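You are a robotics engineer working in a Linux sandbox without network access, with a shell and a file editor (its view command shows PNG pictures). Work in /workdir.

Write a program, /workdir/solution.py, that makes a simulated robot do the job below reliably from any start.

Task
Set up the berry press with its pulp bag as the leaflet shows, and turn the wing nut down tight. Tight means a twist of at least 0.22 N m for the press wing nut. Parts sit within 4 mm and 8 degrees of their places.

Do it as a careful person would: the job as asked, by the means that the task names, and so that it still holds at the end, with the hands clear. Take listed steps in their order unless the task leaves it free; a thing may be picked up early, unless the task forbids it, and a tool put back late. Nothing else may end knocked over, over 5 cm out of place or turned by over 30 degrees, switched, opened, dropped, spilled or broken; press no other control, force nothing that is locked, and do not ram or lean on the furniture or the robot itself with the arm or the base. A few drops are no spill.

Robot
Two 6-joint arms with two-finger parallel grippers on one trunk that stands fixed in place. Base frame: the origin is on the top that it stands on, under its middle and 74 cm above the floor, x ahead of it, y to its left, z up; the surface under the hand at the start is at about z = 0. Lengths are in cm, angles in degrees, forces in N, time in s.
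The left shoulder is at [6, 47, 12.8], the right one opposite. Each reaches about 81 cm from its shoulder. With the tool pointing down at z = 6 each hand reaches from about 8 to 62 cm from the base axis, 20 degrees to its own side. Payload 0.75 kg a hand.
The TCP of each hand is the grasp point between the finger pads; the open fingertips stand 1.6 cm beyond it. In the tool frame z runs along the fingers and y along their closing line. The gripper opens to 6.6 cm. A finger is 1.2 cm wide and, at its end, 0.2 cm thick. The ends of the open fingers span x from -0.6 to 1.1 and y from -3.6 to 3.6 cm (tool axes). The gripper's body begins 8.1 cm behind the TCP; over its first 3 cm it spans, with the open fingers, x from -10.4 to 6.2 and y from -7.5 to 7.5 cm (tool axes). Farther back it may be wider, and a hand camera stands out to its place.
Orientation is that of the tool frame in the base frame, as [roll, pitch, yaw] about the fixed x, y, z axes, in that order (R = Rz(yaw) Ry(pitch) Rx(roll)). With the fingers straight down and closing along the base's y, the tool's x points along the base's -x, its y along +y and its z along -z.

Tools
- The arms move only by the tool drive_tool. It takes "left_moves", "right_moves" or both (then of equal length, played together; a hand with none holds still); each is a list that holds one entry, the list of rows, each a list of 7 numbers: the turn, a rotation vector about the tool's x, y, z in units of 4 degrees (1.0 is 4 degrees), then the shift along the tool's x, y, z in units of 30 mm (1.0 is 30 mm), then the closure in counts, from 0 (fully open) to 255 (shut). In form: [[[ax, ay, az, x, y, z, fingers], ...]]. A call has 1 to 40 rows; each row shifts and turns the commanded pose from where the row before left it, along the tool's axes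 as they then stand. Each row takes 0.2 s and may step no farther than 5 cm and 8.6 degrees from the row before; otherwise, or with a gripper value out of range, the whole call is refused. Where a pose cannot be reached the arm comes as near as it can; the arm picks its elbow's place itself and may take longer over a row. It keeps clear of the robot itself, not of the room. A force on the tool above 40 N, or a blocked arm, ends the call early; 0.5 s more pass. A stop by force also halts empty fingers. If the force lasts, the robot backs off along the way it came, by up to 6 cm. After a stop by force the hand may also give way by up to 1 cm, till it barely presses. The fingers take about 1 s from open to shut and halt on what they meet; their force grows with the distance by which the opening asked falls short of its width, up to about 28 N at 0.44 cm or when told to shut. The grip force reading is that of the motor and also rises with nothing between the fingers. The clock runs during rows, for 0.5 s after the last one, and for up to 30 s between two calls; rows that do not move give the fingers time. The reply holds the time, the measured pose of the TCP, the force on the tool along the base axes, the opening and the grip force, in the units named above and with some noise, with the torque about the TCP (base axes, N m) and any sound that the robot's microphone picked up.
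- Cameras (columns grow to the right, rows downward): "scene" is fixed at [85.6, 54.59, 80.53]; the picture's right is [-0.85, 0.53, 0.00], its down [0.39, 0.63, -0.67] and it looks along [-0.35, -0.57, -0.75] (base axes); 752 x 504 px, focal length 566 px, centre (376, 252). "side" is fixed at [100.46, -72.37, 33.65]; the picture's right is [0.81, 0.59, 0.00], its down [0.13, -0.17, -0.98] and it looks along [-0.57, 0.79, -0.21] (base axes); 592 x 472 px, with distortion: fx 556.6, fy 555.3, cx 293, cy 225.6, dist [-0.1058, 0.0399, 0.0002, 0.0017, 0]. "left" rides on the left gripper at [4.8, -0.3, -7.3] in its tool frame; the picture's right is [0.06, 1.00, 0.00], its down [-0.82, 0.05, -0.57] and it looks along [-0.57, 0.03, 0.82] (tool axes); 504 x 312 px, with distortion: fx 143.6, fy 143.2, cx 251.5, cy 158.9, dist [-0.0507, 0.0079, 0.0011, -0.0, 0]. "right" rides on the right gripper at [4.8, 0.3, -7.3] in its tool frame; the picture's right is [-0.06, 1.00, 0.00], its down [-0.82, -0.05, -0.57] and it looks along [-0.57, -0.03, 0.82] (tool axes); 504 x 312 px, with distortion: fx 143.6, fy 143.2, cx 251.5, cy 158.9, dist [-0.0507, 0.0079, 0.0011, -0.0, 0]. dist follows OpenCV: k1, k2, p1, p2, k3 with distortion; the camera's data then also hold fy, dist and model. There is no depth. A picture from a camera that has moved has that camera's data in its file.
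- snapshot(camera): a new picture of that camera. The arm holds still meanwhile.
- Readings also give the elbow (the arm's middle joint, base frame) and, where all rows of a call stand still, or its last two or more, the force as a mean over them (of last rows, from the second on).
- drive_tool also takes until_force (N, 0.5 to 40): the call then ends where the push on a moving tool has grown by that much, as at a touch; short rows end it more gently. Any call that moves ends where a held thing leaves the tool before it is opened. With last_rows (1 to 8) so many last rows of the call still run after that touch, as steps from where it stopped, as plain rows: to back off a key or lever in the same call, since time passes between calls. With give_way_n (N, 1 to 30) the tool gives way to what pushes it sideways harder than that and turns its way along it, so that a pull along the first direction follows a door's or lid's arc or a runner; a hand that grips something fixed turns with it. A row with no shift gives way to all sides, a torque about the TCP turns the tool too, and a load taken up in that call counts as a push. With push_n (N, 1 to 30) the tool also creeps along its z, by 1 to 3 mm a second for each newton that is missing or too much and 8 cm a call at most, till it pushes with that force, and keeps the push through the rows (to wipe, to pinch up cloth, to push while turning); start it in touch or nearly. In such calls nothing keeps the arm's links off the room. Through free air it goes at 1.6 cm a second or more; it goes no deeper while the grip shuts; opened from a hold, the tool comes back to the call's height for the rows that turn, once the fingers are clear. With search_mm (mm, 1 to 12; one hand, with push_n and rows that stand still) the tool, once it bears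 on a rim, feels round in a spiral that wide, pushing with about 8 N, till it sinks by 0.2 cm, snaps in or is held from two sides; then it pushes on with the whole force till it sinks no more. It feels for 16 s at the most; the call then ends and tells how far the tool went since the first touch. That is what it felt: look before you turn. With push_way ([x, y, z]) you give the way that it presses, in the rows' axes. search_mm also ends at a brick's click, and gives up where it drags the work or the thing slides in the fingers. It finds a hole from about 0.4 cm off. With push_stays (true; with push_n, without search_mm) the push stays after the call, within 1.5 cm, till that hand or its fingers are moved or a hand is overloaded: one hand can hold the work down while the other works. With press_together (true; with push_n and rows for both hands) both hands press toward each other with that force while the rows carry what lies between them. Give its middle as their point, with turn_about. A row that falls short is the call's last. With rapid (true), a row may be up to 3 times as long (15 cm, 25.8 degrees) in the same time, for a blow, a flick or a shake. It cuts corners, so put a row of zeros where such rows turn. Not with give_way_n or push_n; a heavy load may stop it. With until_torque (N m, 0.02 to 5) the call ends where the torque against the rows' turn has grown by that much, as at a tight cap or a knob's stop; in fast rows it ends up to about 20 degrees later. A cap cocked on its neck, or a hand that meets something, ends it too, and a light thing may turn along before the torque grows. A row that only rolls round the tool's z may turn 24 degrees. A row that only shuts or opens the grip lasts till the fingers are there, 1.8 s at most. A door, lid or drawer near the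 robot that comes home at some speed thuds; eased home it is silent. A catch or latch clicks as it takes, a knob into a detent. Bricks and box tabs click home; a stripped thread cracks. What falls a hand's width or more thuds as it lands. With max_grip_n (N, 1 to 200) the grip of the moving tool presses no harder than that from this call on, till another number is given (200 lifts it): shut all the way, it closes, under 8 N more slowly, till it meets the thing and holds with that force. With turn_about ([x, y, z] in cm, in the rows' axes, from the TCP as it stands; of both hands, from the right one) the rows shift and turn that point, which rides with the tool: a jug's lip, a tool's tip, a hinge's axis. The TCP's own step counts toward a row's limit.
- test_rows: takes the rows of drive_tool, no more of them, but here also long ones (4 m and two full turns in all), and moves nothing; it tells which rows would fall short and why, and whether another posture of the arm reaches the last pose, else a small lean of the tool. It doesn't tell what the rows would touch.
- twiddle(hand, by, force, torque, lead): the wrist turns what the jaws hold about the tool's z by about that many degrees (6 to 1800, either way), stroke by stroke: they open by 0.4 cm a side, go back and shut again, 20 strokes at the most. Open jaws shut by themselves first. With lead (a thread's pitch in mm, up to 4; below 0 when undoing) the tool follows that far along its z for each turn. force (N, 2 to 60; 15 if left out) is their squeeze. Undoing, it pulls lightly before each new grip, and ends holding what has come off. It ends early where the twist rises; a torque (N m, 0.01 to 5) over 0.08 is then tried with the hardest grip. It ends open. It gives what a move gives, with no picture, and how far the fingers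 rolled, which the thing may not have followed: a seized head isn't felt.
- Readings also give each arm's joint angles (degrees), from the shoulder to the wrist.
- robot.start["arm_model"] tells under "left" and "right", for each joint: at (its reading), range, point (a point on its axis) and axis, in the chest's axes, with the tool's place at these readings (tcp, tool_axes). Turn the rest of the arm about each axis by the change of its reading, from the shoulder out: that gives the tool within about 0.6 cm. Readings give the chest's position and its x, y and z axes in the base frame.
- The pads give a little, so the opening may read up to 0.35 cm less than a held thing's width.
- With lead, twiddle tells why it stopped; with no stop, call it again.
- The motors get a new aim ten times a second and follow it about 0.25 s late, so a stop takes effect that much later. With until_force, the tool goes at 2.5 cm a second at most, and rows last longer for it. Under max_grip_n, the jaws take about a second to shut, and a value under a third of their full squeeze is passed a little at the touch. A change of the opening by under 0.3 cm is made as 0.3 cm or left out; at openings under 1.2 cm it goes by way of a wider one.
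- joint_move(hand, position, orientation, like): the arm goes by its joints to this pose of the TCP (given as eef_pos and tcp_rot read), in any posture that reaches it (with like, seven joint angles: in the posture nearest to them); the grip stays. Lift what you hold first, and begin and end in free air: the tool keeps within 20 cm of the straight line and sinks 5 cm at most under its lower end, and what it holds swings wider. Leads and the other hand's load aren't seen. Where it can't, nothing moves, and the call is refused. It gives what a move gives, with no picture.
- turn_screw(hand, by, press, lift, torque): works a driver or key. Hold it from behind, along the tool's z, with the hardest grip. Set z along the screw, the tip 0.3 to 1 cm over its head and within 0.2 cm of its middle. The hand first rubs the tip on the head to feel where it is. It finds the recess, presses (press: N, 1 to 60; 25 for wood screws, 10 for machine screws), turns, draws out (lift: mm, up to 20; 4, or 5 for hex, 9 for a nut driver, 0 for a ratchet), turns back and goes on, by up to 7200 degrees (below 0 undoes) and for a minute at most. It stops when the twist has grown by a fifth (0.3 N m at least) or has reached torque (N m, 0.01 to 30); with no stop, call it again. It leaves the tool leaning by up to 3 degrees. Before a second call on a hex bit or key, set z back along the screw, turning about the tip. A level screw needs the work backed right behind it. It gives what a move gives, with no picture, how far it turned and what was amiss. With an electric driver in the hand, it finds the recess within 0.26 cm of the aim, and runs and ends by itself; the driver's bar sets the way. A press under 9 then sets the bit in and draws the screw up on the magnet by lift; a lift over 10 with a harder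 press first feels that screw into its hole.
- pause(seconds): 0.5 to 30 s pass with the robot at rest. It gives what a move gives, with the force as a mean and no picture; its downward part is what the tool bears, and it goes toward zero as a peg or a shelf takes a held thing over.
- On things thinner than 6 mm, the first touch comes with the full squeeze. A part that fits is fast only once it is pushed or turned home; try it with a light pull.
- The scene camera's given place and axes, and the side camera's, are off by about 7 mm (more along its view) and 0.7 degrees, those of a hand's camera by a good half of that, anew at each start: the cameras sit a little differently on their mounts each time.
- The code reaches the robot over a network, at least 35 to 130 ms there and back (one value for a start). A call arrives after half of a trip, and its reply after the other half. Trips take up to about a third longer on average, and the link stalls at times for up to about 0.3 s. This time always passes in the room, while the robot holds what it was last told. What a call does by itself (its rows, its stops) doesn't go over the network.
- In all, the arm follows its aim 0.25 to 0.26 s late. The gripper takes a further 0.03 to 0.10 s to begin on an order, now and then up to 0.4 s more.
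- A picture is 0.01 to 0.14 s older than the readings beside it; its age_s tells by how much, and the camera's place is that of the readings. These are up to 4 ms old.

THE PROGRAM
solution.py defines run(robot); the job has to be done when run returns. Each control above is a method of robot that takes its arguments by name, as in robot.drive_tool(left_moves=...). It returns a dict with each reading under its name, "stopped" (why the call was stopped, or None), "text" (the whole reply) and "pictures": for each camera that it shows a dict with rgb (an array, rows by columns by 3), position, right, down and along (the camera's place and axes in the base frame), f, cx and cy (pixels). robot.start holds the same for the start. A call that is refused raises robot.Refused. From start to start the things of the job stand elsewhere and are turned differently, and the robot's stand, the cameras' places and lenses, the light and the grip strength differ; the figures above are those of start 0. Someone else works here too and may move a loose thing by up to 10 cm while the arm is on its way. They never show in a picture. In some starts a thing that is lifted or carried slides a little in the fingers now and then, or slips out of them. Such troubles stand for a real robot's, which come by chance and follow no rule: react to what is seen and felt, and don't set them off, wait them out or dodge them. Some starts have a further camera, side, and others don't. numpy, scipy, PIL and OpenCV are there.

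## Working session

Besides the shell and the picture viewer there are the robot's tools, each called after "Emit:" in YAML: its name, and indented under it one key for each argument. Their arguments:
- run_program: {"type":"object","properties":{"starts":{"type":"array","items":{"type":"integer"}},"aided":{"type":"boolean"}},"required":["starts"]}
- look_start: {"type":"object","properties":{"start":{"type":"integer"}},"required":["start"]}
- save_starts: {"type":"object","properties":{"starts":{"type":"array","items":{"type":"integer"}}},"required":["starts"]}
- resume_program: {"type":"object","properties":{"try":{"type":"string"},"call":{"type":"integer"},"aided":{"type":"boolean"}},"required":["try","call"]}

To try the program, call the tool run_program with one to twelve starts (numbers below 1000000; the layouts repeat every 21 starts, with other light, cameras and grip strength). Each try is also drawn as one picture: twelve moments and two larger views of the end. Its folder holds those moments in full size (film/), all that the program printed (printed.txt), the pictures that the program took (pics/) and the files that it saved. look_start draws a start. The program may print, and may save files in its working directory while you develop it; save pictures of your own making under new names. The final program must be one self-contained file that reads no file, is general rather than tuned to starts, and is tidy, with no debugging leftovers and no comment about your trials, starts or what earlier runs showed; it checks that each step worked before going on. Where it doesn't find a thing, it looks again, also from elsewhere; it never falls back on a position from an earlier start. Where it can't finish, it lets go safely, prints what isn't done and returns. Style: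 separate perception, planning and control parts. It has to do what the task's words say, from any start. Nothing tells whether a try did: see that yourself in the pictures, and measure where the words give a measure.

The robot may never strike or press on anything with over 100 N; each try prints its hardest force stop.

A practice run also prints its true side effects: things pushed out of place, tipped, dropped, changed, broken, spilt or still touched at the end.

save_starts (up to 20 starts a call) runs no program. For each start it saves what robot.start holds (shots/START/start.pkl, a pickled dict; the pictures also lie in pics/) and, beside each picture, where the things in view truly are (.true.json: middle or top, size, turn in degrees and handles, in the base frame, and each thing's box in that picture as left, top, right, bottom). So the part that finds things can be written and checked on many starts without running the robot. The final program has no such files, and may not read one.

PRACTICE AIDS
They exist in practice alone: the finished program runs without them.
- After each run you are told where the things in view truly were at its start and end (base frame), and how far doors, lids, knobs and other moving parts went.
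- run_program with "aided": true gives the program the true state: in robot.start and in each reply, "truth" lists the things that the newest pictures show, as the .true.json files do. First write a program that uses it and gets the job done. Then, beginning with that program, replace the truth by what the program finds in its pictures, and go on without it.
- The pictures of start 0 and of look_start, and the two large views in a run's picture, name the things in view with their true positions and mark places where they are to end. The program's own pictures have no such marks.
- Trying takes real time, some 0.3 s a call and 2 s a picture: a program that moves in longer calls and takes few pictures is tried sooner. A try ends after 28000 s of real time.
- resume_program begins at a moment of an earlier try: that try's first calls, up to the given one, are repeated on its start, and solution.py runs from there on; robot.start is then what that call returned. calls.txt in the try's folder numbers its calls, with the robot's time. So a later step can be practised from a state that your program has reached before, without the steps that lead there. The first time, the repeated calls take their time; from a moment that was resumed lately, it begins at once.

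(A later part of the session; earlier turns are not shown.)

```bash
cd /workdir && cat src/b0_belief.py src/b1_vision.py src/b2_search.py
```

```text
# =============================================================================
# Perception: the Kalman filter
# =============================================================================

def spread(shift=0.0, angle=0.0):
    """Covariance of a twist from its standard deviations (cm and degrees, one each or one an axis)."""
    return np.diag(np.r_[np.broadcast_to(shift, 3), np.radians(np.broadcast_to(angle, 3))] ** 2)


class Unknown:
    """A pose that is being estimated. A chain is a list of these and of plain poses, to be multiplied."""

    def __init__(self, T, slot):
        self.T, self.slot = T, slot


def pose_of(chain):
    return reduce(np.matmul, [link.T if isinstance(link, Unknown) else link for link in chain])


class Belief:
    """All unknown poses and their joint covariance."""

    def __init__(self):
        self.unknowns, self.P = [], np.zeros((0, 0))

    def add(self, T, covariance):
        unknown = Unknown(T, slice(len(self.P), len(self.P) + 6))
        self.unknowns.append(unknown)
        self.P = np.pad(self.P, (0, 6))
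        self.loosen(unknown, covariance)
        return unknown

    def loosen(self, unknown, covariance, keep=1.0):
        self.P[unknown.slot] *= keep
        self.P[:, unknown.slot] *= keep
        self.P[unknown.slot, unknown.slot] += covariance

    def reset(self, unknown, T, covariance):
        unknown.T = T
        self.loosen(unknown, covariance, keep=0.0)

    def fade(self, unknown, covariance, keep):
        """Forget a part of a small correction that holds only where it was learned."""
        unknown.T = moved(SAME, keep * twist_between(SAME, unknown.T))
        self.loosen(unknown, (1 - keep ** 2) * covariance, keep)

    def saved(self):
        return [unknown.T for unknown in self.unknowns], self.P.copy()

    def restore(self, state):
        for unknown, T in zip(self.unknowns, state[0]):
            unknown.T = T
        self.P = state[1].copy()

    def sensitivity(self, chain):
        """How the end of a chain moves (a twist about the base's origin) with each unknown."""
        A, outer = np.zeros((6, len(self.P))), SAME
        for link in chain:
            inner = outer @ pose_of([link])
            if isinstance(link, Unknown):
                x, y, z = inner[:3, 3]
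                block = A[:, link.slot]
                block[:3, :3] = block[3:, 3:] = outer[:3, :3]
                block[:3, 3:] = np.array([[0, -z, y], [z, 0, -x], [-y, x, 0]]) @ outer[:3, :3]
            outer = inner
        return A


# =============================================================================
# Perception: pictures, colours and edges
# =============================================================================

# For each stuff, against the board's colour: the ends of its range in (log R/G, log G/B), the
# scatter about that range, and its least and greatest log brightness.
TINTS = np.array([(0.27, 0.02, 0.90, 0.06, 0.040, -9, 9),      # RED
                  (0.15, -0.05, 0.52, -0.18, 0.035, -9, 9),    # PINK
                  (0.01, 0.01, 0.04, 0.05, 0.030, 0.15, 9),    # WHITE
                  (0.01, 0.00, 0.03, 0.01, 0.030, -9, -0.55),  # BLACK
                  (0.10, 0.27, 0.26, 0.58, 0.035, -9, 9),      # BRASS
                  (0.16, 0.14, 0.27, 0.28, 0.025, -9, -0.1),   # BROWN
                  (0.12, 0.14, 0.24, 0.29, 0.025, -9, 9),      # PINE
                  (0.03, 0.02, 0.15, 0.06, 0.040, -9, 9),      # STEEL
                  (-0.01, -0.01, 0.00, 0.00, 0.018, -9, 0.12),  # MAT
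                  (0.03, 0.04, 0.06, 0.06, 0.018, -9, 9),      # PAPER
                  (0.09, 0.14, 0.13, 0.21, 0.018, -0.4, 9)],   # TABLE
                 np.float32)
GLARE = 0.2


def likeness(tints, stuff, leniency=1.0, shade=0.0):
    """From 0 to 1: how well colours (brightness and two hues, against the board's) suit a stuff."""
    a0, b0, a1, b1, scatter, darkest, brightest = np.moveaxis(TINTS[stuff], -1, 0)
    light, a, b = tints[..., 0], tints[..., 1] - a0, tints[..., 2] - b0
    da, db = a1 - a0, b1 - b0
    along = np.clip((a * da + b * db) / (da * da + db * db), 0, 1)
    off_hue = ((a - along * da) ** 2 + (b - along * db) ** 2) / (scatter * leniency) ** 2
    off_light = np.maximum(np.maximum(darkest - shade - light, light - brightest), 0) / (0.1 * leniency ** 2)
    return np.maximum(np.exp(-0.5 * (off_hue + off_light ** 2)), (light > GLARE) & (stuff == BRASS))


class Placed:
    """Something whose pose is the product of a chain."""

    def __init__(self, chain):
        self.chain, self.T = chain, pose_of(chain)


class Body(Placed):
    """A mesh in a picture. One that isn't traced only hides what is behind it."""

    def __init__(self, mesh, chain, traced=True, owner=None):
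        super().__init__(chain)
        self.mesh, self.traced, self.owner = mesh, traced, owner


def camera_pose(picture):
    """The camera's given place; its axes are right, down and along."""
    u, _, vt = np.linalg.svd(np.column_stack([picture[axis] for axis in ("right", "down", "along")]))
    return pose(picture["position"], u @ vt)


class View(Placed):
    """One picture with its lens."""

    def __init__(self, picture, chain):
        super().__init__(chain)
        self.rgb = np.asarray(picture["rgb"], np.float32)
        self.focal = np.array([picture["f"], picture.get("fy", picture["f"])])
        self.middle = np.array([picture["cx"], picture["cy"]]) - (0 if "dist" in picture else 0.5)
        self.dist = np.array(picture.get("dist", np.zeros(5)), float)
        self.size = np.array(self.rgb.shape[1::-1])
        r, g, b = cv2.split(np.sqrt(self.rgb + 8))
        self.channels = cv2.merge([(r + 2 * g + b) / 4, 1.2 * (r - g), 0.9 * ((r + g) / 2 - b)])
        r, g, b = cv2.split(np.log(cv2.GaussianBlur(self.rgb, (0, 0), 0.6) + 6))
        self.tints = cv2.merge([(r + g + b) / 3, r - g, g - b])

    def pixels(self, points):
        """Pixels of base frame points; those behind the camera land far outside the picture."""
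        local = (points - self.T[:3, 3]) @ self.T[:3, :3]
        depth = np.maximum(local[..., 2], 1e-2)
        x, y = np.clip(local[..., 0] / depth, -6, 6), np.clip(local[..., 1] / depth, -6, 6)
        x = np.where(local[..., 2] > 0.5, x, 6)
        k1, k2, p1, p2, k3 = self.dist
        r2 = x * x + y * y
        gain = 1 + r2 * (k1 + r2 * (k2 + r2 * k3))
        bent = np.stack([x * gain + 2 * p1 * x * y + p2 * (r2 + 2 * x * x),
                         y * gain + p1 * (r2 + 2 * y * y) + 2 * p2 * x * y], -1)
        return bent * self.focal + self.middle

    def inside(self, pixels, margin=3):
        return ((pixels >= margin) & (pixels <= self.size - 1 - margin)).all(-1)

    def commonest_tint(self, points):
        """The well lit colour that most of these points have, or None if too few show it."""
        pixels = self.pixels(points)
        tints = look_up(self.tints, pixels[None])[0][self.inside(pixels)]
        tints = tints[(np.abs(tints[:, 1:]) < 0.12).all(1) & (tints[:, 0] < np.log(252))]
        if len(tints) < 25:
            return None
        alike = np.linalg.norm(tints[:, None, 1:] - tints[None, :, 1:], axis=2) < 0.015
        tints = tints[alike[alike.sum(1).argmax()]]
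        return np.r_[np.percentile(tints[:, 0], 75), np.median(tints[:, 1:], 0)].astype(np.float32)


def look_up(image, pixels):
    """Bilinear samples of an image at an (n, m, 2) array of pixels."""
    return cv2.remap(image, pixels.astype(np.float32), None, cv2.INTER_LINEAR, borderMode=cv2.BORDER_REPLICATE)


def hidden(eye, points, bodies, slack=0.12):
    """Which points lie behind a body, seen from eye."""
    result = np.zeros(len(points), bool)
    rays = points - eye
    lengths = np.linalg.norm(rays, axis=1)
    ends = rays * (1 - slack / lengths[:, None])
    for body in bodies:
        mesh, axes = body.mesh, body.T[:3, :3]
        middle = apply(body.T, mesh.centre) - eye
        nearest = np.clip(rays @ middle / lengths ** 2, 0, 1)[:, None] * rays - middle
        near = np.flatnonzero(((nearest ** 2).sum(1) < mesh.radius ** 2) & ~result)
        if len(near):
            local_eye = (eye - body.T[:3, 3]) @ axes
            facing = mesh.normals @ local_eye - mesh.offsets > 1e-3
            corners = mesh.points[mesh.faces[facing]] - local_eye
            solver = np.linalg.inv(corners.transpose(0, 2, 1)).astype(np.float32)
            local = (ends[near] @ axes).astype(np.float32)
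            a, b, c = (local @ solver[:, k].T for k in range(3))
            result[near] = ((np.minimum(np.minimum(a, b), c) > 0) & (a + b + c > 1)).any(1)
    return result


class Outline:
    """Points on the edges of one body that one view shows, and what the picture has there."""

    def __init__(self, view, body, bodies, spacing=2.0, most=320):
        self.view, self.body = view, body
        mesh, eye = body.mesh, view.T[:3, 3]
        facing = mesh.normals @ apply(inv(body.T), eye) > mesh.offsets
        one, other = facing[mesh.edges[:, 2]], facing[mesh.edges[:, 3]]
        drawn = (one != other) | (mesh.sharp & one)
        edges = np.where(one[:, None], mesh.edges, mesh.edges[:, [1, 0, 3, 2]])[drawn]
        starts, ends = mesh.points[edges[:, 0]], mesh.points[edges[:, 1]]
        a, b = (unit(apply(body.T, p) - eye) for p in (starts, ends))
        total = np.r_[0, np.cumsum(np.linalg.norm(a - b, axis=1) * view.focal[0])]
        step = max(spacing, total[-1] / most)
        marks = np.arange(step / 2, total[-1], step)
        k = np.searchsorted(total, marks) - 1
        local = starts[k] + ((marks - total[k]) / np.diff(total)[k])[:, None] * (ends - starts)[k]
        points = apply(body.T, local)
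        pixels = view.pixels(points)
        tangents = unit(view.pixels(points + 0.02 * unit(ends - starts)[k] @ body.T[:3, :3].T) - pixels)
        keep = view.inside(pixels)
        keep[keep] = ~hidden(eye, points[keep], bodies)
        self.local, self.pixels, self.tangents = local[keep], pixels[keep], tangents[keep]
        self.rim, self.stuff = (one != other)[drawn][k[keep]], mesh.stuff[edges[k[keep], 2]]
        self.outward = self.tangents[:, ::-1] * [-1, 1]
        self.offsets = self.strengths = self.slopes = None

    def scan(self, reach):
        """Look across each edge point for steps in the picture that have the right colour inside."""
        points = apply(self.body.T, self.local)
        self.pixels = self.view.pixels(points)
        nudged = self.view.pixels(points[:, None] + 0.01 * np.eye(3)) - self.pixels[:, None]
        self.slopes = (nudged * self.outward[:, None]).sum(2) / 0.01
        offsets = np.arange(-reach - 1, reach + 1.01, 0.5)
        line = self.pixels[:, None] + offsets[:, None] * self.outward[:, None]
        colours = sum(look_up(self.view.channels, line + side * self.tangents[:, None]) for side in (-1, 0, 1)) / 3
        slope = np.linalg.norm(colours[:, 2:] - colours[:, :-2], axis=2)
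        before, peak, after = slope[:, :-2], slope[:, 1:-1], slope[:, 2:]
        is_step = (peak >= before) & (peak > after)
        inner = look_up(self.view.tints, line[:, 2:-2] - 1.6 * self.outward[:, None])
        suits = 0.1 + 0.9 * likeness(inner, self.stuff[:, None], 2.2, shade=1.2)
        self.offsets = offsets[2:-2] + 0.25 * (before - after) / np.minimum(before - 2 * peak + after, -1e-6) * is_step
        self.strengths = is_step * suits * peak ** 2 / (peak ** 2 + 0.4 ** 2)

    def votes(self, blur):
        """The edge points, how far outside each one the steps lie (pixels), and how much each step counts."""
        points = apply(self.body.T, self.local)
        gaps = self.offsets - ((self.view.pixels(points) - self.pixels) * self.outward).sum(1)[:, None]
        return points, gaps, self.strengths * np.exp(-0.5 * (gaps / blur) ** 2)

    def equations(self, blur):
        """Normal equations for the body's twist against the view; errors common to all points are allowed for."""
        points, gaps, votes = self.votes(blur)
        total = votes.sum(1)
        gaps, weights = (votes * gaps).sum(1) / (total + 1e-9), total / (total + 0.25)
        J = np.column_stack([self.slopes, np.cross(points, self.slopes), self.rim, self.outward, gaps])
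        M = J.T @ (J * weights[:, None]) / (0.8 + 0.5 * blur ** 2)
        common = M[6:9, 6:9] + np.diag(1 / np.square([0.3, 0.15, 0.15]))
        M -= M[:, 6:9] @ np.linalg.solve(common, M[6:9])
        return M[:6, :6], M[:6, 9]

    def support(self):
        """For each point, from 0 to 1: whether the picture has an edge right there."""
        return self.votes(1.0)[2].max(1)


def refresh(placed):
    for item in placed:
        item.T = pose_of(item.chain)


def trace(views, bodies):
    outlines = [Outline(view, body, bodies) for view in views for body in bodies if body.traced]
    return [outline for outline in outlines if len(outline.local) > 4]


def fit(belief, views, bodies, blurs):
    """An iterated Kalman update that draws the bodies' edges onto those in the views, coarse to fine."""
    before, change, outlines = belief.saved()[0], np.zeros(len(belief.P)), []
    refresh(views + bodies)
    for level, blur in enumerate(blurs):
        if level % 2 == 0:
            outlines = trace(views, bodies)
        if not outlines:
            return outlines
        reach = {id(item): belief.sensitivity(item.chain) for o in outlines for item in (o.body, o.view)}
        A = np.vstack([reach[id(o.body)] - reach[id(o.view)] for o in outlines])
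        PA = belief.P @ A.T
        APA, H, g = A @ PA, np.zeros((len(A), len(A))), np.zeros(len(A))
        for outline in outlines:
            outline.scan(np.ceil(2.5 * blur))
        for _ in range(3):
            for k, outline in enumerate(outlines):
                rows = slice(6 * k, 6 * k + 6)
                H[rows, rows], g[rows] = outline.equations(blur)
            gain = PA @ np.linalg.inv(np.eye(len(A)) + H @ APA)
            change += 1.3 * (gain @ (g + H @ (A @ change)) - change)
            for unknown, T in zip(belief.unknowns, before):
                unknown.T = moved(T, change[unknown.slot])
            refresh(views + bodies)
    P = belief.P - gain @ H @ PA.T
    belief.P = (P + P.T) / 2
    return outlines


# =============================================================================
# Perception: finding things that may be anywhere on the table
# =============================================================================

CELL = 0.5
TABLE_GRID = np.stack(np.meshgrid(np.arange(-10, 95, CELL), np.arange(-65, 65, CELL), [0.0], indexing="ij"), -1)[:, :, 0]


def from_above(view, image, height):
    """An image of the view, laid out on the table's grid at some height."""
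    pixels = view.pixels(TABLE_GRID + height * UP)
    return look_up(image, pixels) * view.inside(pixels).astype(np.float32)


def unexplained(view, bodies):
    """An image that is 0 where these bodies are and 1 elsewhere."""
    mask = np.ones(view.rgb.shape[:2], np.uint8)
    for body in bodies:
        points = apply(body.T, body.mesh.points)
        ahead = (points - view.T[:3, 3]) @ view.T[:3, 2] > 0.5
        pixels = np.clip(view.pixels(points), -9999, 9999).round().astype(np.int32)
        for face in body.mesh.faces[ahead[body.mesh.faces].all(1)]:
            cv2.fillConvexPoly(mask, pixels[face], 0)
    return mask.astype(np.float32)


def guess_board(view):
    """The board's pose: a rectangle with its own colour inside the edge and wood outside."""
    mat, wood = (from_above(view, likeness(view.tints, stuff, 1.3), BOARD_TOP) for stuff in (MAT, PINE))
    offsets = np.stack(np.meshgrid(*[np.arange(-46, 46.1, CELL)] * 2, indexing="ij"), -1)
    guesses = []
    for yaw in range(0, 180, 2):
        beyond = (np.abs(offsets @ rot("z", yaw)[:2, :2]) - BOARD.mesh.half[:2] + 0.5).max(-1)
        kernel = (-np.sign(beyond) * (np.abs(beyond) < 2)).astype(np.float32)
        score = cv2.filter2D(mat - wood, -1, kernel, borderType=cv2.BORDER_CONSTANT)
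        guesses.append((score.max(), *TABLE_GRID.reshape(-1, 3)[score.argmax(), :2], BOARD_TOP, yaw))
    return flat_pose(*max(guesses)[1:])


def guess_leaflet(view, board):
    """The pose of the leaflet, which faces away from the robot: paper inside its face's edges and none outside."""
    paper = cv2.GaussianBlur(likeness(view.tints, PAPER) * np.exp(np.minimum(view.tints[..., 0], 0))
                             - likeness(view.tints, MAT), (0, 0), 2)
    corners = LEAFLET.mesh.points[[0, 4, 7, 3]]
    sides = np.roll(corners, -1, 0) - corners
    edge = (corners + np.linspace(0.04, 0.96, 10)[:, None, None] * sides).reshape(-1, 3)
    inwards = np.tile(unit(np.roll(sides, -1, 0)), (10, 1))
    spots = apply(board, [(x, y, 0) for x in range(-16, 17) for y in range(-5, 32)])
    guesses = []
    for yaw in yaw_of(board) + np.arange(-30, 31, 3):
        inner, outer = (view.pixels(spots[:, None] + (edge + way * inwards) @ rot("z", yaw).T) for way in (1.3, -1.3))
        score = ((look_up(paper, inner) - look_up(paper, outer)) * view.inside(outer)).sum(1)
        guesses.append((score.max(), *spots[score.argmax()], yaw))
    return flat_pose(*max(guesses)[1:])


def past_edge(board, points):
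    """How far points lie outside the board (negative on it), and the way out."""
    local = apply(inv(board), points)[..., :2]
    beyond = np.abs(local) - BOARD.mesh.half[:2]
    return beyond.max(-1), (np.sign(local) * (beyond == beyond.max(-1, keepdims=True))) @ board[:3, :2].T


def guess_table(view, board):
    """The cells of the grid that are on the table top and not far from the board."""
    beyond = past_edge(board, TABLE_GRID)[0]
    top = (cv2.blur(from_above(view, likeness(view.tints, TABLE, 2), 0), (3, 3)) > 0.5) | (beyond < 1)
    labels = cv2.connectedComponents(cv2.morphologyEx(top.astype(np.uint8), cv2.MORPH_OPEN, np.ones((5, 5))))[1]
    hull = cv2.convexHull(np.argwhere(labels.T == labels.flat[beyond.argmin()]).astype(np.int32))
    beside = apply(inv(board), TABLE_GRID)[..., 1] > -BOARD.mesh.half[1]
    return ((cv2.fillConvexPoly(np.zeros(top.shape, np.uint8), hull, 1) > 0) | beside) & (beyond < 22)


def at_rest(mesh, T, board):
    """The pose in which a thing comes to lie: on the board, on the table or tipped over the board's edge."""
    centre = apply(T, mesh.centre)
    beyond, way_out = past_edge(board, centre)
    if mesh is BASE.mesh:
        return shifted(T, (BOARD_TOP * (beyond < 0) - T[2, 3]) * UP)
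    poses = []
    for tip in range(0, 31, 2) if 0 < beyond < mesh.radius else [0]:
        tipped = pose(centre, exp_rot(np.radians(tip) * np.cross(UP, way_out))) @ shifted(T, -centre)
        points = apply(tipped, np.vstack([mesh.points, mesh.skin]))
        poses.append(shifted(tipped, (BOARD_TOP * (past_edge(board, points)[0] < 0) - points[:, 2]).max() * UP))
    return min(poses, key=lambda T: apply(T, mesh.centre)[2])


def peaks(score, apart, count):
    """The table cells with the highest scores, some way apart."""
    score, found = score.copy(), []
    while len(found) < count and score.max() > 0.03:
        found.append(TABLE_GRID.reshape(-1, 3)[score.argmax()])
        score[np.linalg.norm(TABLE_GRID - found[-1], axis=-1) < apart] = 0
    return found


def template(view, mesh, T):
    """Pixels on a mesh with their shares of it, and pixels just outside it."""
    points = apply(T, mesh.skin)
    shares = (unit(view.T[:3, 3] - points) * (mesh.normals[mesh.skin_faces] @ T[:3, :3].T)).sum(1)
    hull = cv2.convexHull(view.pixels(apply(T, mesh.points)).astype(np.float32))[:, 0]
    sides = np.roll(hull, -1, 0) - hull
    total = np.r_[0, np.cumsum(np.linalg.norm(sides, axis=1))]
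    marks = (np.arange(48) + 0.5) / 48 * total[-1]
    k = np.searchsorted(total, marks) - 1
    around = hull[k] + (marks - total[k])[:, None] * unit(sides[k])
    return view.pixels(points[shares > 0]), shares[shares > 0], around + unit(sides[k])[:, ::-1] * [2.5, -2.5]


def guess_poses(view, kind, others, board, table, count):
    """The likeliest poses of a part by colour: its own inside its outline, and not around it."""
    mesh, free = kind.mesh, unexplained(view, others)
    colour = np.max([likeness(view.tints, stuff) for stuff in set(mesh.stuff) - {STEEL}], 0)
    layers = cv2.merge([colour * (1 - 0.8 * likeness(view.tints, TABLE)) * free, free])
    height = BOARD_TOP + np.median(mesh.skin[:, 2])
    plan, size = from_above(view, layers[..., 0], height) * table, np.sort(mesh.half)[:2].mean() / CELL
    plan = cv2.GaussianBlur(plan, (0, 0), 0.7 * size) - 0.7 * cv2.GaussianBlur(plan, (0, 0), 2 * size)
    steps = np.linspace(-1, 1, 13) * (0.5 + 0.45 * mesh.radius)
    shifts = np.array([(x, y, 0) for x in steps for y in steps])
    guesses = []
    for spot in peaks(plan, 0.6 * mesh.radius, 2 * count):
        for rest in kind.rests:
            tries = []
            for yaw in range(0, (kind.period or 1) if rest is SAME else 360, 12):
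                axes = rot("z", yaw + yaw_of(board)) @ rest[:3, :3]
                T = at_rest(mesh, pose(spot - axes @ mesh.centre, axes), board)
                inside, shares, around = template(view, mesh, T)
                middle = apply(T, mesh.centre)
                slide = (view.pixels(middle + shifts) - view.pixels(middle))[:, None]
                on, off = shares @ look_up(layers, inside + slide) / shares.sum(), look_up(layers, around + slide).mean(1)
                score = on[:, 0] / (0.4 + 0.6 * on[:, 1]) - 0.7 * off[:, 0]
                tries.append((score.max(), shifted(T, shifts[score.argmax()])))
            scores = np.array([score for score, _ in tries])
            guesses += itertools.compress(tries, (scores >= np.roll(scores, 1)) & (scores >= np.roll(scores, -1)))
    chosen = []
    for score, T in sorted(guesses, key=lambda guess: -guess[0]):
        if score > 0.1 and len(chosen) < count and all(np.greater(gap_between(T, C), (1.2, 20)).any() for C in chosen):
            chosen.append(T)
    return chosen
```

```bash
cd /workdir && cat src/b3_world.py tl.py show.py dev.py ed.py t6.py t7.py t1.py
```

```text
# =============================================================================
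# Perception: what is believed about the arms, the cameras and the things
# =============================================================================

COARSE, MEDIUM, FINE = (8, 5, 3, 2, 1.2, 0.8), (4, 2.5, 1.4, 0.8), (2, 1.3, 0.8)
SEEN = 0.4


class Hand:
    """Where an arm truly is: its joint readings, with learned errors of its joints, tool and camera."""

    DRIFT = spread(0.07, 0.15)

    def __init__(self, side, start, belief):
        self.side, self.belief = side, belief
        self.linkage = Linkage(np.round(np.add(start["chest position"], start["arm_model"][side]["point"][1]), 1))
        self.errors = [belief.add(SAME, spread(0.04, 0.08 + 0.9 * np.eye(3)[axis])) for axis in (2, 1, 1, 0, 1)]
        self.errors.append(belief.add(SAME, spread(0.25, (0.8, 0.8, 2.0))))
        self.drift = belief.add(SAME, self.DRIFT)
        self.read = self.read_pose(start)
        self.mount = belief.add(inv(self.read) @ camera_pose(start["pictures"][side]), spread(0.33, 0.4))
        self.take(start)

    def read_pose(self, reply):
        axes = Rotation.from_euler("xyz", reply[self.side + "_tcp_rot"], degrees=True).as_matrix()
        return pose(reply[self.side + "_eef_pos"], axes)

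    def take(self, reply):
        travel = np.dot(gap_between(self.read, self.read_pose(reply)), (1, 0.3))
        self.belief.fade(self.drift, self.DRIFT, np.exp(-(travel + min(3 * travel, 1)) / 15))
        self.read, self.width = self.read_pose(reply), reply[self.side + "_gripper_width"]
        self.q, self.angles = self.linkage.inverse(self.read), list(reply[self.side + "_joint angles"])

    def chain(self, q=None):
        links = self.linkage.links(self.q if q is None else q)
        return [link for pair in zip(links, self.errors) for link in pair] + [self.drift]

    def tool(self, q=None):
        return pose_of(self.chain(q))

    def joints_for(self, T):
        """The joint readings at which the tool truly is at T."""
        q = self.linkage.inverse(T)
        for _ in range(3):
            q = self.linkage.inverse(T @ inv(self.tool(q)) @ self.linkage.forward(q))
        return q

    def bodies(self, trace_fingers=False):
        chain = self.chain()
        bodies = [Body(UPPER_ARM, [pose_of(chain[:4])], False), Body(FOREARM, [pose_of(chain[:6])], False),
                  Body(PALM, [pose_of(chain)], False)]
        for side, (wedge, knuckle) in FINGERS.items():
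            finger = chain + [pose((0, side * self.width / 2, 0))]
            bodies += [Body(wedge, finger, trace_fingers, self), Body(knuckle, finger, False)]
        return bodies


class Thing:
    """A thing of the job. Its place is in the base frame, or in the tool's frame while a hand holds it."""

    def __init__(self, kind, belief):
        self.kind, self.mesh = kind, kind.mesh
        self.place = belief.add(SAME, spread())
        self.holder, self.known = None, False

    def chain(self):
        return (self.holder.chain() if self.holder else []) + [self.place]

    @property
    def T(self):
        return pose_of(self.chain())


def matches_of(outlines, least=14):
    """For each owner that shows enough of itself: the share of its edges that the pictures bear out."""
    support = {}
    for outline in outlines:
        support.setdefault(outline.body.owner, []).extend(outline.support())
    return {owner: np.mean(values) for owner, values in support.items() if len(values) >= least}


class World:
    def __init__(self, robot):
        self.robot, self.belief = robot, Belief()
        self.hands = {side: Hand(side, robot.start, self.belief) for side in ("left", "right")}
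        self.stands = {name: self.belief.add(camera_pose(picture), spread(0.9, 0.8))
                       for name, picture in robot.start["pictures"].items() if name not in self.hands}
        self.things = [Thing(kind, self.belief) for kind in
                       (BOARD, BASE, LEAFLET, BAG, GRATE, DRUM, NUT, RING, PLATE, PLATE, BLOCK, BLOCK, YOKE)]
        self.board, self.base, self.leaflet = self.things[:3]
        self.balance, self.table = {}, None

    def all(self, kind):
        return [thing for thing in self.things if thing.kind is kind]

    def take(self, reply):
        for hand in self.hands.values():
            hand.take(reply)

    def view(self, camera):
        """A new picture, its colours set against the board's."""
        hand = self.hands.get(camera)
        picture = self.robot.snapshot(camera=camera)["pictures"][camera]
        view = View(picture, hand.chain() + [hand.mount] if hand else [self.stands[camera]])
        points = TABLE_GRID[::4, ::4].reshape(-1, 3) + BOARD_TOP * UP
        if self.board.known:
            points = points[past_edge(self.board.T, points)[0] < -1.5]
            points = points[~hidden(view.T[:3, 3], points, self.bodies(()))]
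        else:
            points = points[(np.abs(points[:, :2] - (45, 0)) < (15, 30)).all(1)]
        tint = view.commonest_tint(points)
        if tint is not None:
            self.balance.setdefault(camera, []).append(tint)
        tints = self.balance.get(camera, [np.array([np.percentile(view.tints[..., 0], 80), 0, 0])])
        view.tints -= np.r_[tints[-1][0], np.median(tints, 0)[1:]].astype(np.float32)
        return view

    def bodies(self, traced):
        """Everything known as bodies, of which those of the given things and hands are traced."""
        bodies = [Body(thing.mesh, thing.chain(), thing in traced, thing) for thing in self.things if thing.known]
        return bodies + [body for hand in self.hands.values() for body in hand.bodies(hand in traced)]

    def match(self, views, traced, blurs):
        return matches_of(fit(self.belief, views, self.bodies(traced), blurs))

    def update(self, views, blurs=FINE, traced=None):
        """Learn from pictures, leaving out things that aren't where they should be. Returns the matches."""
        traced = self.things if traced is None else traced
        before = self.belief.saved()
        matches = self.match(views, traced, blurs)
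        doubted = [owner for owner, match in matches.items() if match < SEEN - 0.1]
        if doubted:
            self.belief.restore(before)
            matches.update(self.match(views, [owner for owner in traced if owner not in doubted], blurs))
        return matches

    def look(self, *cameras, blurs=FINE):
        return self.update([self.view(camera) for camera in cameras], blurs)

    def put(self, thing, T, covariance, holder=None):
        thing.holder, thing.known = holder, True
        self.belief.reset(thing.place, T, covariance)

    def put_on_table(self, thing, T, shift, yaw):
        on_edge = -1 < past_edge(self.board.T, apply(T, thing.mesh.centre))[0] < thing.mesh.radius
        height, tilt = (0.3, 6.0) if on_edge or tilt_of(T) > 45 else (0.02, 0.2)
        self.put(thing, T, spread((shift, shift, height), (tilt, tilt, yaw if thing.kind.period or tilt > 1 else 0)))

    def choose(self, owner, views, setups, blurs):
        """Fit a thing or a hand after each of some setups of the belief, and keep the one that matches best."""
        before, results = self.belief.saved(), []
        for setup in setups:
            handicap = setup() or 0
            results.append((self.match(views, [owner], blurs).get(owner, 0) - handicap, self.belief.saved()))
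            self.belief.restore(before)
        match, state = max(results, key=lambda result: result[0], default=(0, before))
        self.belief.restore(state if match >= SEEN else before)
        return match

    def find_fingers(self, hand, view):
        """Learn how a hand's camera sits on its mount from where it shows the fingers."""
        def slide(right, down):
            hand.mount.T = hand.mount.T @ pose((right, down, 0))

        slides = itertools.product((-0.3, 0.3), (-0.6, -0.2, 0.2, 0.6))
        return self.choose(hand, [view], [partial(slide, *way) for way in slides], COARSE)

    def find_board(self, view):
        """Find the board, and the leaflet that hides a good part of it."""
        before, board = self.belief.saved(), guess_board(view)
        self.put(self.board, board, spread((2, 2, 0), (0, 0, 2)))
        self.put(self.leaflet, guess_leaflet(view, board), spread((2, 2, 0), (0, 0, 4)))
        if self.match([view], [self.board], COARSE).get(self.board, 0) < SEEN - 0.1:
            self.belief.restore(before)
            self.board.known = self.leaflet.known = False
        self.table = guess_table(view, self.board.T)
        return self.board.known

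    def find(self, thing, view):
        """Search a whole picture for a thing that lies on the table."""
        thing.holder, thing.known = None, False
        others = [body for body in self.bodies(()) if body.owner is not self.board]
        if thing is self.leaflet:
            guesses = [guess_leaflet(view, self.board.T)]
        else:
            guesses = guess_poses(view, thing.kind, others, self.board.T, self.table, 6)
        setups = [lambda T=T: self.put_on_table(thing, T, 0.2 * thing.mesh.radius, 12) for T in guesses]
        self.last = self.choose(thing, [view], setups, MEDIUM)
        thing.known = self.last >= SEEN
        return thing.known
"""tl.py run from to : timeline"""
from dev import *
L=loadlog(sys.argv[1]); a,b=(int(sys.argv[2]),int(sys.argv[3])) if len(sys.argv)>3 else (0,0); opt=sys.argv[4] if len(sys.argv)>4 else ''
KINDS=[t.kind for t in World(Still(0)).things]; truth=[]
class TT:
    def __init__(s,k,T): s.kind,s.mesh,s.T=k,k.mesh,T
for i,(name,k,d) in enumerate(L):
    if name!='note':
        if 'left_force' in d: last=d
        if d.get('truth') and (name=='start' or k['camera']=='scene'): truth=d['truth']
        if 'text' in d and (not b or a<=d['n']<=b): print(d['n'],'  >>',[l for l in d['text'].split('\n') if not l.startswith(('left','right','chest','time'))])
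        continue
    if k=='print' and (not b or a<=d['n']<=b): print(d['n'],'#',d['text'])
    if not a<=d['n']<=b: continue
    if k=='drive':
        s=d['side']; e=apply(d['tool'],PINCH)-apply(d['want'],PINCH)
        print(d['n'],s[0],apply(d['tool'],PINCH) if not d['held'] else d['held'][0][:3,3],'lag',e,'F',np.round(last[s+'_force']).astype(int),'w',last[s+'_gripper_width'],*(['M',last[s+'_moment'],np.degrees(twist_between(d['want'],d['tool'])[3:])] if 'M' in opt else []))
    if k=='look':
        o=''
        for kind,(T,known,holder,m) in zip(KINDS,d['things']):
            if known and (holder or kind.name in opt): o+=f" {kind.name} {m and round(m,2)} {T[:3,3]} tilt {tilt_of(T):.1f}"+(f" err {error(TT(kind,T),truth)}" if truth and any(v[1]=='scene' for v in d['views']) else '')
        print(d['n'],'LOOK',[v[1] for v in d['views']],o)
"""show.py run n,n,n [scale] [size]: overlays for the snapshots with these call numbers (n or n:camera = the next look from n on)"""
from dev import *
L=loadlog(sys.argv[1]); sc=float(sys.argv[3]) if len(sys.argv)>3 else 2; size=int(sys.argv[4]) if len(sys.argv)>4 else 240
KINDS=[t.kind for t in World(Still(0)).things]; calls={d['n']:d for name,k,d in L if name!='note'}; ims=[]; labels=[]
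for a in sys.argv[2].split(','):
    n,_,cam=a.partition(':'); side='left'
    for name,k,d in L:
        if k=='drive': side=d['side']
        vs=[v for v in d['views'] if v[0]>=int(n) and (not cam or v[1].startswith(cam) or cam=='h' and v[1] in('left','right'))] if k=='look' else []
        if vs: break
    if not vs: continue
    n,c,T=vs[0]; v=View(pic(calls[n]['pictures'][c]),[T]); B=[Body(kind.mesh,[t[0]],kind is not BOARD) for kind,t in zip(KINDS,d['things']) if t[1]]
    for H,wd in d['hands'].values(): B+=[Body(PALM,[H],False)]+[Body(m,[H@pose((0,s*wd/2,0))],False) for s in (1,-1) for m in FINGERS[s]]
    if size==0: ims.append(draw(v,B,sc))
    elif c in d['hands']: ims.append(draw(v,B,sc,(252-size/2,max(0,120-size/2),size,size),gain=1.2))
    else: ims.append(draw(v,B,sc*1.5,around(v,d['hands'][side][0][:3,3]-2*UP,size/1.5),gain=1.2))
    labels.append(f'{n} {c}')
mont(ims,'tmp/a.png',max(1,min(len(ims),int(1600/ims[0].shape[1]))),1.0,labels)
import json,glob,pickle,os,time,sys
from mont import mont
for f in sorted(glob.glob('/workdir/src/*.py')): exec(compile(open(f).read(),f,'exec'))
np.set_printoptions(precision=2,suppress=True,linewidth=190,legacy='1.25')
NAMES={'berry press base':'base','drain grate':'grate','berry pulp bag':'bag','slatted press drum':'drum','half-round press plate':'plate','press block':'block','press yoke':'yoke','thrust ring':'ring','press wing nut':'nut','leaflet':'leaflet','project board':'board'}
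def draw(view,bodies,scale=3,crop=None,col=(0,255,0),gain=1):
    im=cv2.resize(cv2.convertScaleAbs(view.rgb[:,:,::-1],alpha=gain),None,fx=scale,fy=scale,interpolation=cv2.INTER_CUBIC)
    for b in bodies:
        if not b.traced: continue
        o=Outline(view,b,bodies,spacing=max(1,5/scale),most=2000)
        for p in np.round((o.pixels+0.5)*scale-0.5).astype(int): im[p[1]:p[1]+1+(scale>2),p[0]:p[0]+1+(scale>2)]=col
    if crop is not None:
        x,y,w,h=[int(v*scale) for v in crop]; x=max(0,min(x,im.shape[1]-w)); y=max(0,min(y,im.shape[0]-h)); im=im[y:y+h,x:x+w]
    return im
def around(view,p,w,h=None):
    p=view.pixels(np.asarray(p,float)); h=h or w; return (p[0]-w/2,p[1]-h/2,w,h)
def loadlog(run): return pickle.load(open(sorted(glob.glob(f'/workdir/runs/{run}/log.pkl') or glob.glob(f'/workdir/runs/{run}*/log.pkl'))[0],'rb'))
def pic(p):
    p=dict(p); p['rgb']=cv2.imdecode(p['rgb'],cv2.IMREAD_COLOR); return p
class Still:
    def __init__(s,n): s.start=pickle.load(open(f'shots/{n}/start.pkl','rb')); s.truth=json.load(open(f'shots/{n}/pics/000_scene.true.json'))['things']
    def snapshot(s,camera): return s.start
def error(thing,truth):
    c=apply(thing.T,thing.mesh.centre); ts=[t for t in truth if NAMES[t['name']]==thing.kind.name]
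    if not ts: return None
    t=min(ts,key=lambda t:np.linalg.norm(c-t['centre'])); d=c-t['centre']
    if thing.kind is BASE: d[2]=thing.T[2,3]-.9
    return np.r_[d,wrap(yaw_of(thing.T)-t['yaw'],thing.kind.period) if thing.kind.period else 0,tilt_of(thing.T)-t['tilt']]
class Replay:
    """steps through a log; .pics(w) yields (index,camera) after feeding the replies to w"""
    def __init__(s,run):
        s.log=loadlog(run); s.start=dict(s.log[0][2]); s.start['pictures']={c:pic(p) for c,p in s.start['pictures'].items()}; s.now=dict(s.start['pictures'])
    def snapshot(s,camera): return {'pictures':s.now}
    def pics(s,w):
        for i,(name,k,d) in enumerate(s.log):
            if name in('start','note'): continue
            if name=='snapshot': c=k['camera']; s.now[c]=pic(d['pictures'][c]); yield i,c
            elif 'left_eef_pos' in d: w.take(d)
def tw(T): t=twist_between(SAME,T); return np.r_[t[:3],np.degrees(t[3:])]
def sd(w,u): t=np.sqrt(np.diag(w.belief.P)[u.slot]); return np.r_[t[:3],np.degrees(t[3:])]
def put_truth(w,truth,noise=.3):
    used=set()
    for t in w.things:
        for k,u in enumerate(truth):
            if NAMES[u['name']]==t.kind.name and k not in used:
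                used.add(k); R=rot('z',u['yaw']); T=pose(np.array(u['centre'])-R@t.mesh.centre,R)
                if t is w.board: T[2,3]=.9; w.put(t,T,spread((2,2,0),(0,0,2)))
                else: w.put_on_table(t,at_rest(t.mesh,T,w.board.T),1.5,8)
                break
def truth_world(n):
    r=Still(n); w=World(r); tr=list(r.truth)
    for c in ('side','left','right'):
        for u in json.load(open(f'shots/{n}/pics/000_{c}.true.json'))['things']:
            if not any(u['centre']==t['centre'] for t in tr): tr.append(u)
    put_truth(w,tr); w.leaflet.place.T=w.board.T@pose((0,16.4,0))
    for h in w.hands.values(): h.q=ready_posture(h)
    B=flat_pose(*w.base.T[:3,3],yaw_of(w.board.T)); P,K=w.all(PLATE),w.all(BLOCK)
    if np.cos(np.radians(yaw_of(P[0].T)-yaw_of(B)))<np.cos(np.radians(yaw_of(P[1].T)-yaw_of(B))): P=P[::-1]
    return w,[(t,B@s) for t,s in [(w.all(GRATE)[0],flat_pose(0,0,2.8)),(w.all(BAG)[0],flat_pose(0,0,3.33)),(w.all(DRUM)[0],flat_pose(0,0,2.8)),(P[0],flat_pose(0,0,7.33)),(P[1],flat_pose(0,0,7.33,180)),(K[0],flat_pose(-2.1,0,9.9)),(K[1],flat_pose(2.1,0,9.9)),(w.all(YOKE)[0],flat_pose(0,0,11.9)),(w.all(RING)[0],flat_pose(0,0,14.35)),(w.all(NUT)[0],flat_pose(0,0,16,30))]]
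import glob,re
def _find(t):
    fs=[f for f in sorted(glob.glob('/workdir/src/*.py')) if t in open(f).read()]
    assert len(fs)==1,(len(fs),t)
    return fs[0]
def sub(a,b,n=1):
    f=_find(a); s=open(f).read(); assert n==0 or s.count(a)==n,(s.count(a),a); open(f,'w').write(s.replace(a,b))
def fn(head,text):
    """replace the def/class that starts with head (with its indentation) by text"""
    f=_find('\n'+head); s=open(f).read(); assert s.count('\n'+head)==1,head
    i=s.index('\n'+head)+1; ind=len(head)-len(head.lstrip()); lines=s[i:].split('\n'); k=1
    while k<len(lines) and (not lines[k].strip() or len(lines[k])-len(lines[k].lstrip())>ind): k+=1
    while not lines[k-1].strip(): k-=1
    text=text.strip('\n'); rest='\n'.join(lines[k:])
    open(f,'w').write(s[:i]+(text+'\n'+rest if text else rest.lstrip('\n')))
def before(head,text):
    f=_find('\n'+head); s=open(f).read(); assert s.count('\n'+head)==1,head
    i=s.index('\n'+head)+1; open(f,'w').write(s[:i]+text.strip('\n')+('\n\n' if head[0]==' ' else '\n\n\n')+s[i:])
from dev import *
for n in eval(sys.argv[1]):
    r=Still(n); w=World(r)
    tr=list(r.truth)
    for c in ('side','left','right'):
        for u in json.load(open(f'shots/{n}/pics/000_{c}.true.json'))['things']:
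            if not any(u['centre']==t['centre'] for t in tr): tr.append(u)
    put_truth(w,tr); w.leaflet.place.T=w.board.T@pose((0,16.4,0))
    for h in w.hands.values(): h.q=ready_posture(h)
    B=flat_pose(*w.base.T[:3,3],yaw_of(w.board.T)); s=''; t0=time.time()
    P,K=w.all(PLATE),w.all(BLOCK)
    if np.cos(np.radians(yaw_of(P[0].T)-yaw_of(B)))<np.cos(np.radians(yaw_of(P[1].T)-yaw_of(B))): P=P[::-1]
    for t,seat in [(w.all(GRATE)[0],flat_pose(0,0,2.8)),(w.all(BAG)[0],flat_pose(0,0,3.33)),(w.all(DRUM)[0],flat_pose(0,0,2.8)),(P[0],flat_pose(0,0,7.33)),(P[1],flat_pose(0,0,7.33,180)),(K[0],flat_pose(-2.1,0,9.9)),(K[1],flat_pose(2.1,0,9.9)),(w.all(YOKE)[0],flat_pose(0,0,11.9)),(w.all(RING)[0],flat_pose(0,0,14.35)),(w.all(NUT)[0],flat_pose(0,0,16,30))]:
        c,tr=plan_transfer(w,t,B@seat)
        if tr:
            Ta,Tb=tr.source@tr.grip.tool,tr.target@tr.grip.tool
            s+=f'{t.kind.name[:3]} {c:.1f}{tr.hand.side[0]} {(180-tilt_of(Tb))*(1 if Tb[2,0]<.01 else -1):.0f}/{heading(Tb[:3,2]):.0f} | '
        else: s+=f'{t.kind.name[:3]} NONE | '
        t.place.T=B@seat
    print(n,f'{time.time()-t0:.0f}s',s,flush=True)
from dev import *
w,steps=truth_world(int(sys.argv[1])); k=int(sys.argv[2])
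for t,s in steps[:k]: t.place.T=s
t,s=steps[k]
for hand in w.hands.values():
    room,grips=Room(w,hand,t),grips_of(t.kind.name); S,D=(Station(room,grips,alike(t.kind,T),rise_from(w,t,T)) for T in (t.T,s))
    for g,grip in enumerate(grips):
        if D.bounds[g].min()==np.inf or grip.opening-grip.width>1: continue
        o=''
        for X in (S,D):
            j=X.bounds[g].argmin(); T=X.tools[g,j]; o+=f' | {X.bounds[g,j]:.1f} {np.round(room.clearance(T,grip.opening),2)} {X.best(g)[0]:.1f}'
        if room.clearance(T,grip.opening)[0]>float(sys.argv[3]): print(hand.side[0],np.round(apply(inv(s)@T,PINCH),1),f'{(180-tilt_of(T))*(1 if T[2,0]<.01 else -1):.0f}/{heading(T[:3,2]):.0f}',o)
from dev import *
cam=sys.argv[1]; ims=[]
for n in eval(sys.argv[2]):
    r=Still(n); w=World(r); t0=time.time(); v=w.view(cam)
    if not w.find_board(v): print(n,'no board'); continue
    v=w.view(cam); s=''; e0=error(w.board,r.truth)
    for t in w.things[1:]:
        ok=w.find(t,v); e=error(t,r.truth); s+=f' {t.kind.name[:3]} {w.last:.2f}'
        if not ok: s+='(MISS)'
        elif e is not None and (np.abs(e)>[2.5,2.5,1,8,20]).any(): s+=f'(WRONG {np.round(e).astype(int)})'
    print(n,f'{time.time()-t0:.1f}s',np.round(e0[[0,1,3]],1),s,flush=True)
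    ims.append(draw(v,w.bodies(w.things),2,around(v,w.base.T[:3,3],480,380)))
mont(ims[:4],'tmp/a.png',2)
```

View /workdir/start0/pics/000_scene.png

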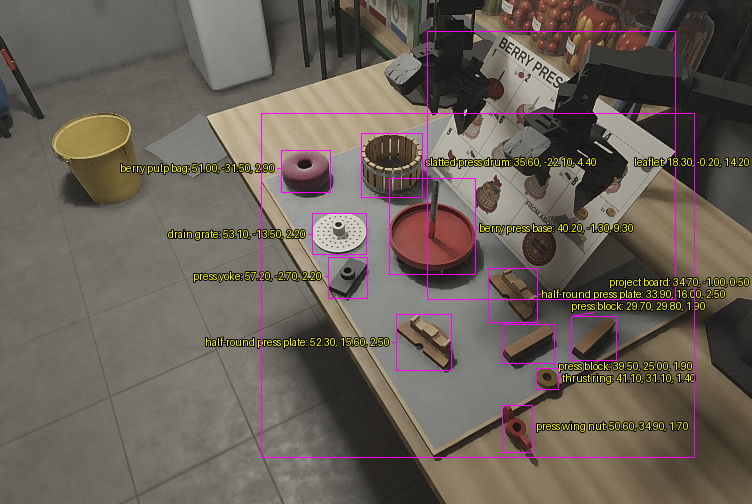

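```bash
cd /workdir && cat ex7.py; cat runs/016_start13/printed.txt; ls runs/016_start13 runs/016_start13/film
```

```text
FORCE={'bag':12}
def run(robot):
    job=Job(robot); job.calibrate(); true_survey(job,robot); w=job.world; bag=w.all(BAG)[0]; hand=w.hands['right']; arm=job.arms[hand]
    for lean,zt,F in [(l,z,F) for l in (36,31,26,20) for z in (.3,.7,1.3) for F in (8,200)]:
        FORCE['bag']=F; c,s=np.cos(np.radians(lean)),np.sin(np.radians(lean)); o=np.array([4.78,zt]); y=np.array([-c,s]); up=np.array([s,c]); d=np.array([1.6,4])-o
        wd=d@y-.12*(d@up); p=o+y*wd/2+.45*up
        G=Grip(pose((p[0],0,p[1]),lean_axes(180,lean)@rot('z',-90))@pose(-PINCH),wd,wd+1.1,0)
        src=flat_pose(*bag.T[:3,3],-110); o=f'{lean} {zt} {F} w {wd:.2f}'
        try:
            job.pick(bag,Transfer(hand,G,src,None)); w1=hand.width
            T=hand.tool(arm.wanted); arm.glide(shifted(T,[3,0,1]),1); arm.glide(T,1); w.belief.loosen(bag.place,spread(.2,4)); job.look(arm,COARSE)
            H=inv(bag.place.T); f=lambda p:np.r_[np.hypot(*apply(H,p)[:2]),apply(H,p)[2]]
            print(o,'->',w1,hand.width,f'lean {180-tilt_of(H):.0f} tilt {tilt_of(bag.T):.0f}',f((.3,hand.width/2,1.6)),f((.3,-hand.width/2,1.6)))
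            arm.glide(shifted(T,(.9-bag.T[2,3])*UP),.5)
        except Setback as e: print(o,'lost')
        arm.open(wd+1.3); arm.glide(backed_off(hand.tool(),5)); w.put_on_table(bag,src,1.5,0); job.look(arm,COARSE)
[43] 36 0.3 8 w 4.61 -> 4.62 4.62 lean 35 tilt 1 [4.74 0.33] [0.99 3.  ]
[80] 36 0.3 200 w 4.61 lost
[124] 36 0.7 8 w 4.42 -> 4.59 4.59 lean 38 tilt 6 [4.97 0.67] [1.32 3.45]
[155] 36 0.7 200 w 4.42 lost
[179] 36 1.3 8 w 4.12 lost
[220] 36 1.3 200 w 4.12 lost
[258] 31 0.3 8 w 4.45 lost
[303] 31 0.3 200 w 4.45 -> 4.01 4.01 lean 20 tilt 10 [5.   1.71] [1.23 3.08]
[340] 31 0.7 8 w 4.28 lost
[377] 31 0.7 200 w 4.28 -> 4.45 4.45 lean 31 tilt 1 [4.84 0.57] [1.03 2.86]
[415] 31 1.3 8 w 4.04 -> 4.22 4.22 lean 32 tilt 9 [5.01 1.38] [1.37 3.51]
[452] 31 1.3 200 w 4.04 -> 3.98 3.98 lean 24 tilt 6 [4.95 1.76] [1.31 3.36]
[489] 26 0.3 8 w 4.25 -> 4.42 4.42 lean 25 tilt 1 [4.78 0.36] [0.79 2.23]
[526] 26 0.3 200 w 4.25 -> 4.39 4.39 lean 25 tilt 1 [4.83 0.5 ] [0.85 2.33]
[555] 26 0.7 8 w 4.12 -> 4.25 4.25 lean 23 tilt 2 [4.98 1.19] [1.06 2.84]
[596] 26 0.7 200 w 4.12 -> 4.35 4.35 lean 25 tilt 1 [4.81 0.53] [0.87 2.34]
[633] 26 1.3 8 w 3.92 -> 4.15 4.15 lean 25 tilt 1 [4.96 1.44] [1.19 3.17]
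[678] 26 1.3 200 w 3.92 -> 4.01 3.84 lean 15 tilt 10 [4.92 2.05] [1.21 3.02]
[721] 20 0.3 8 w 3.97 -> 4.35 4.35 lean 21 tilt 1 [4.86 0.46] [0.81 2.01]
[745] 20 0.3 200 w 3.97 lost
[747] CRASH Setback('the right arm stopped: stopped in row 1 (right hand): the force on the tool passed its limit at 53 N (the readings are from after the stop); the commanded pose is now the measured one') ['run:1498', 'run:1453', 'open:1319', 'drive:1279']
runs/016_start13:
calls.txt
film
film.png
log.pkl
pics
printed.txt
solution.py

runs/016_start13/film:
00_0s.png
01_72s.png
02_176s.png
03_300s.png
04_363s.png
05_424s.png
06_482s.png
07_506s.png
08_538s.png
09_568s.png
10_626s.png
11_654s.png
```

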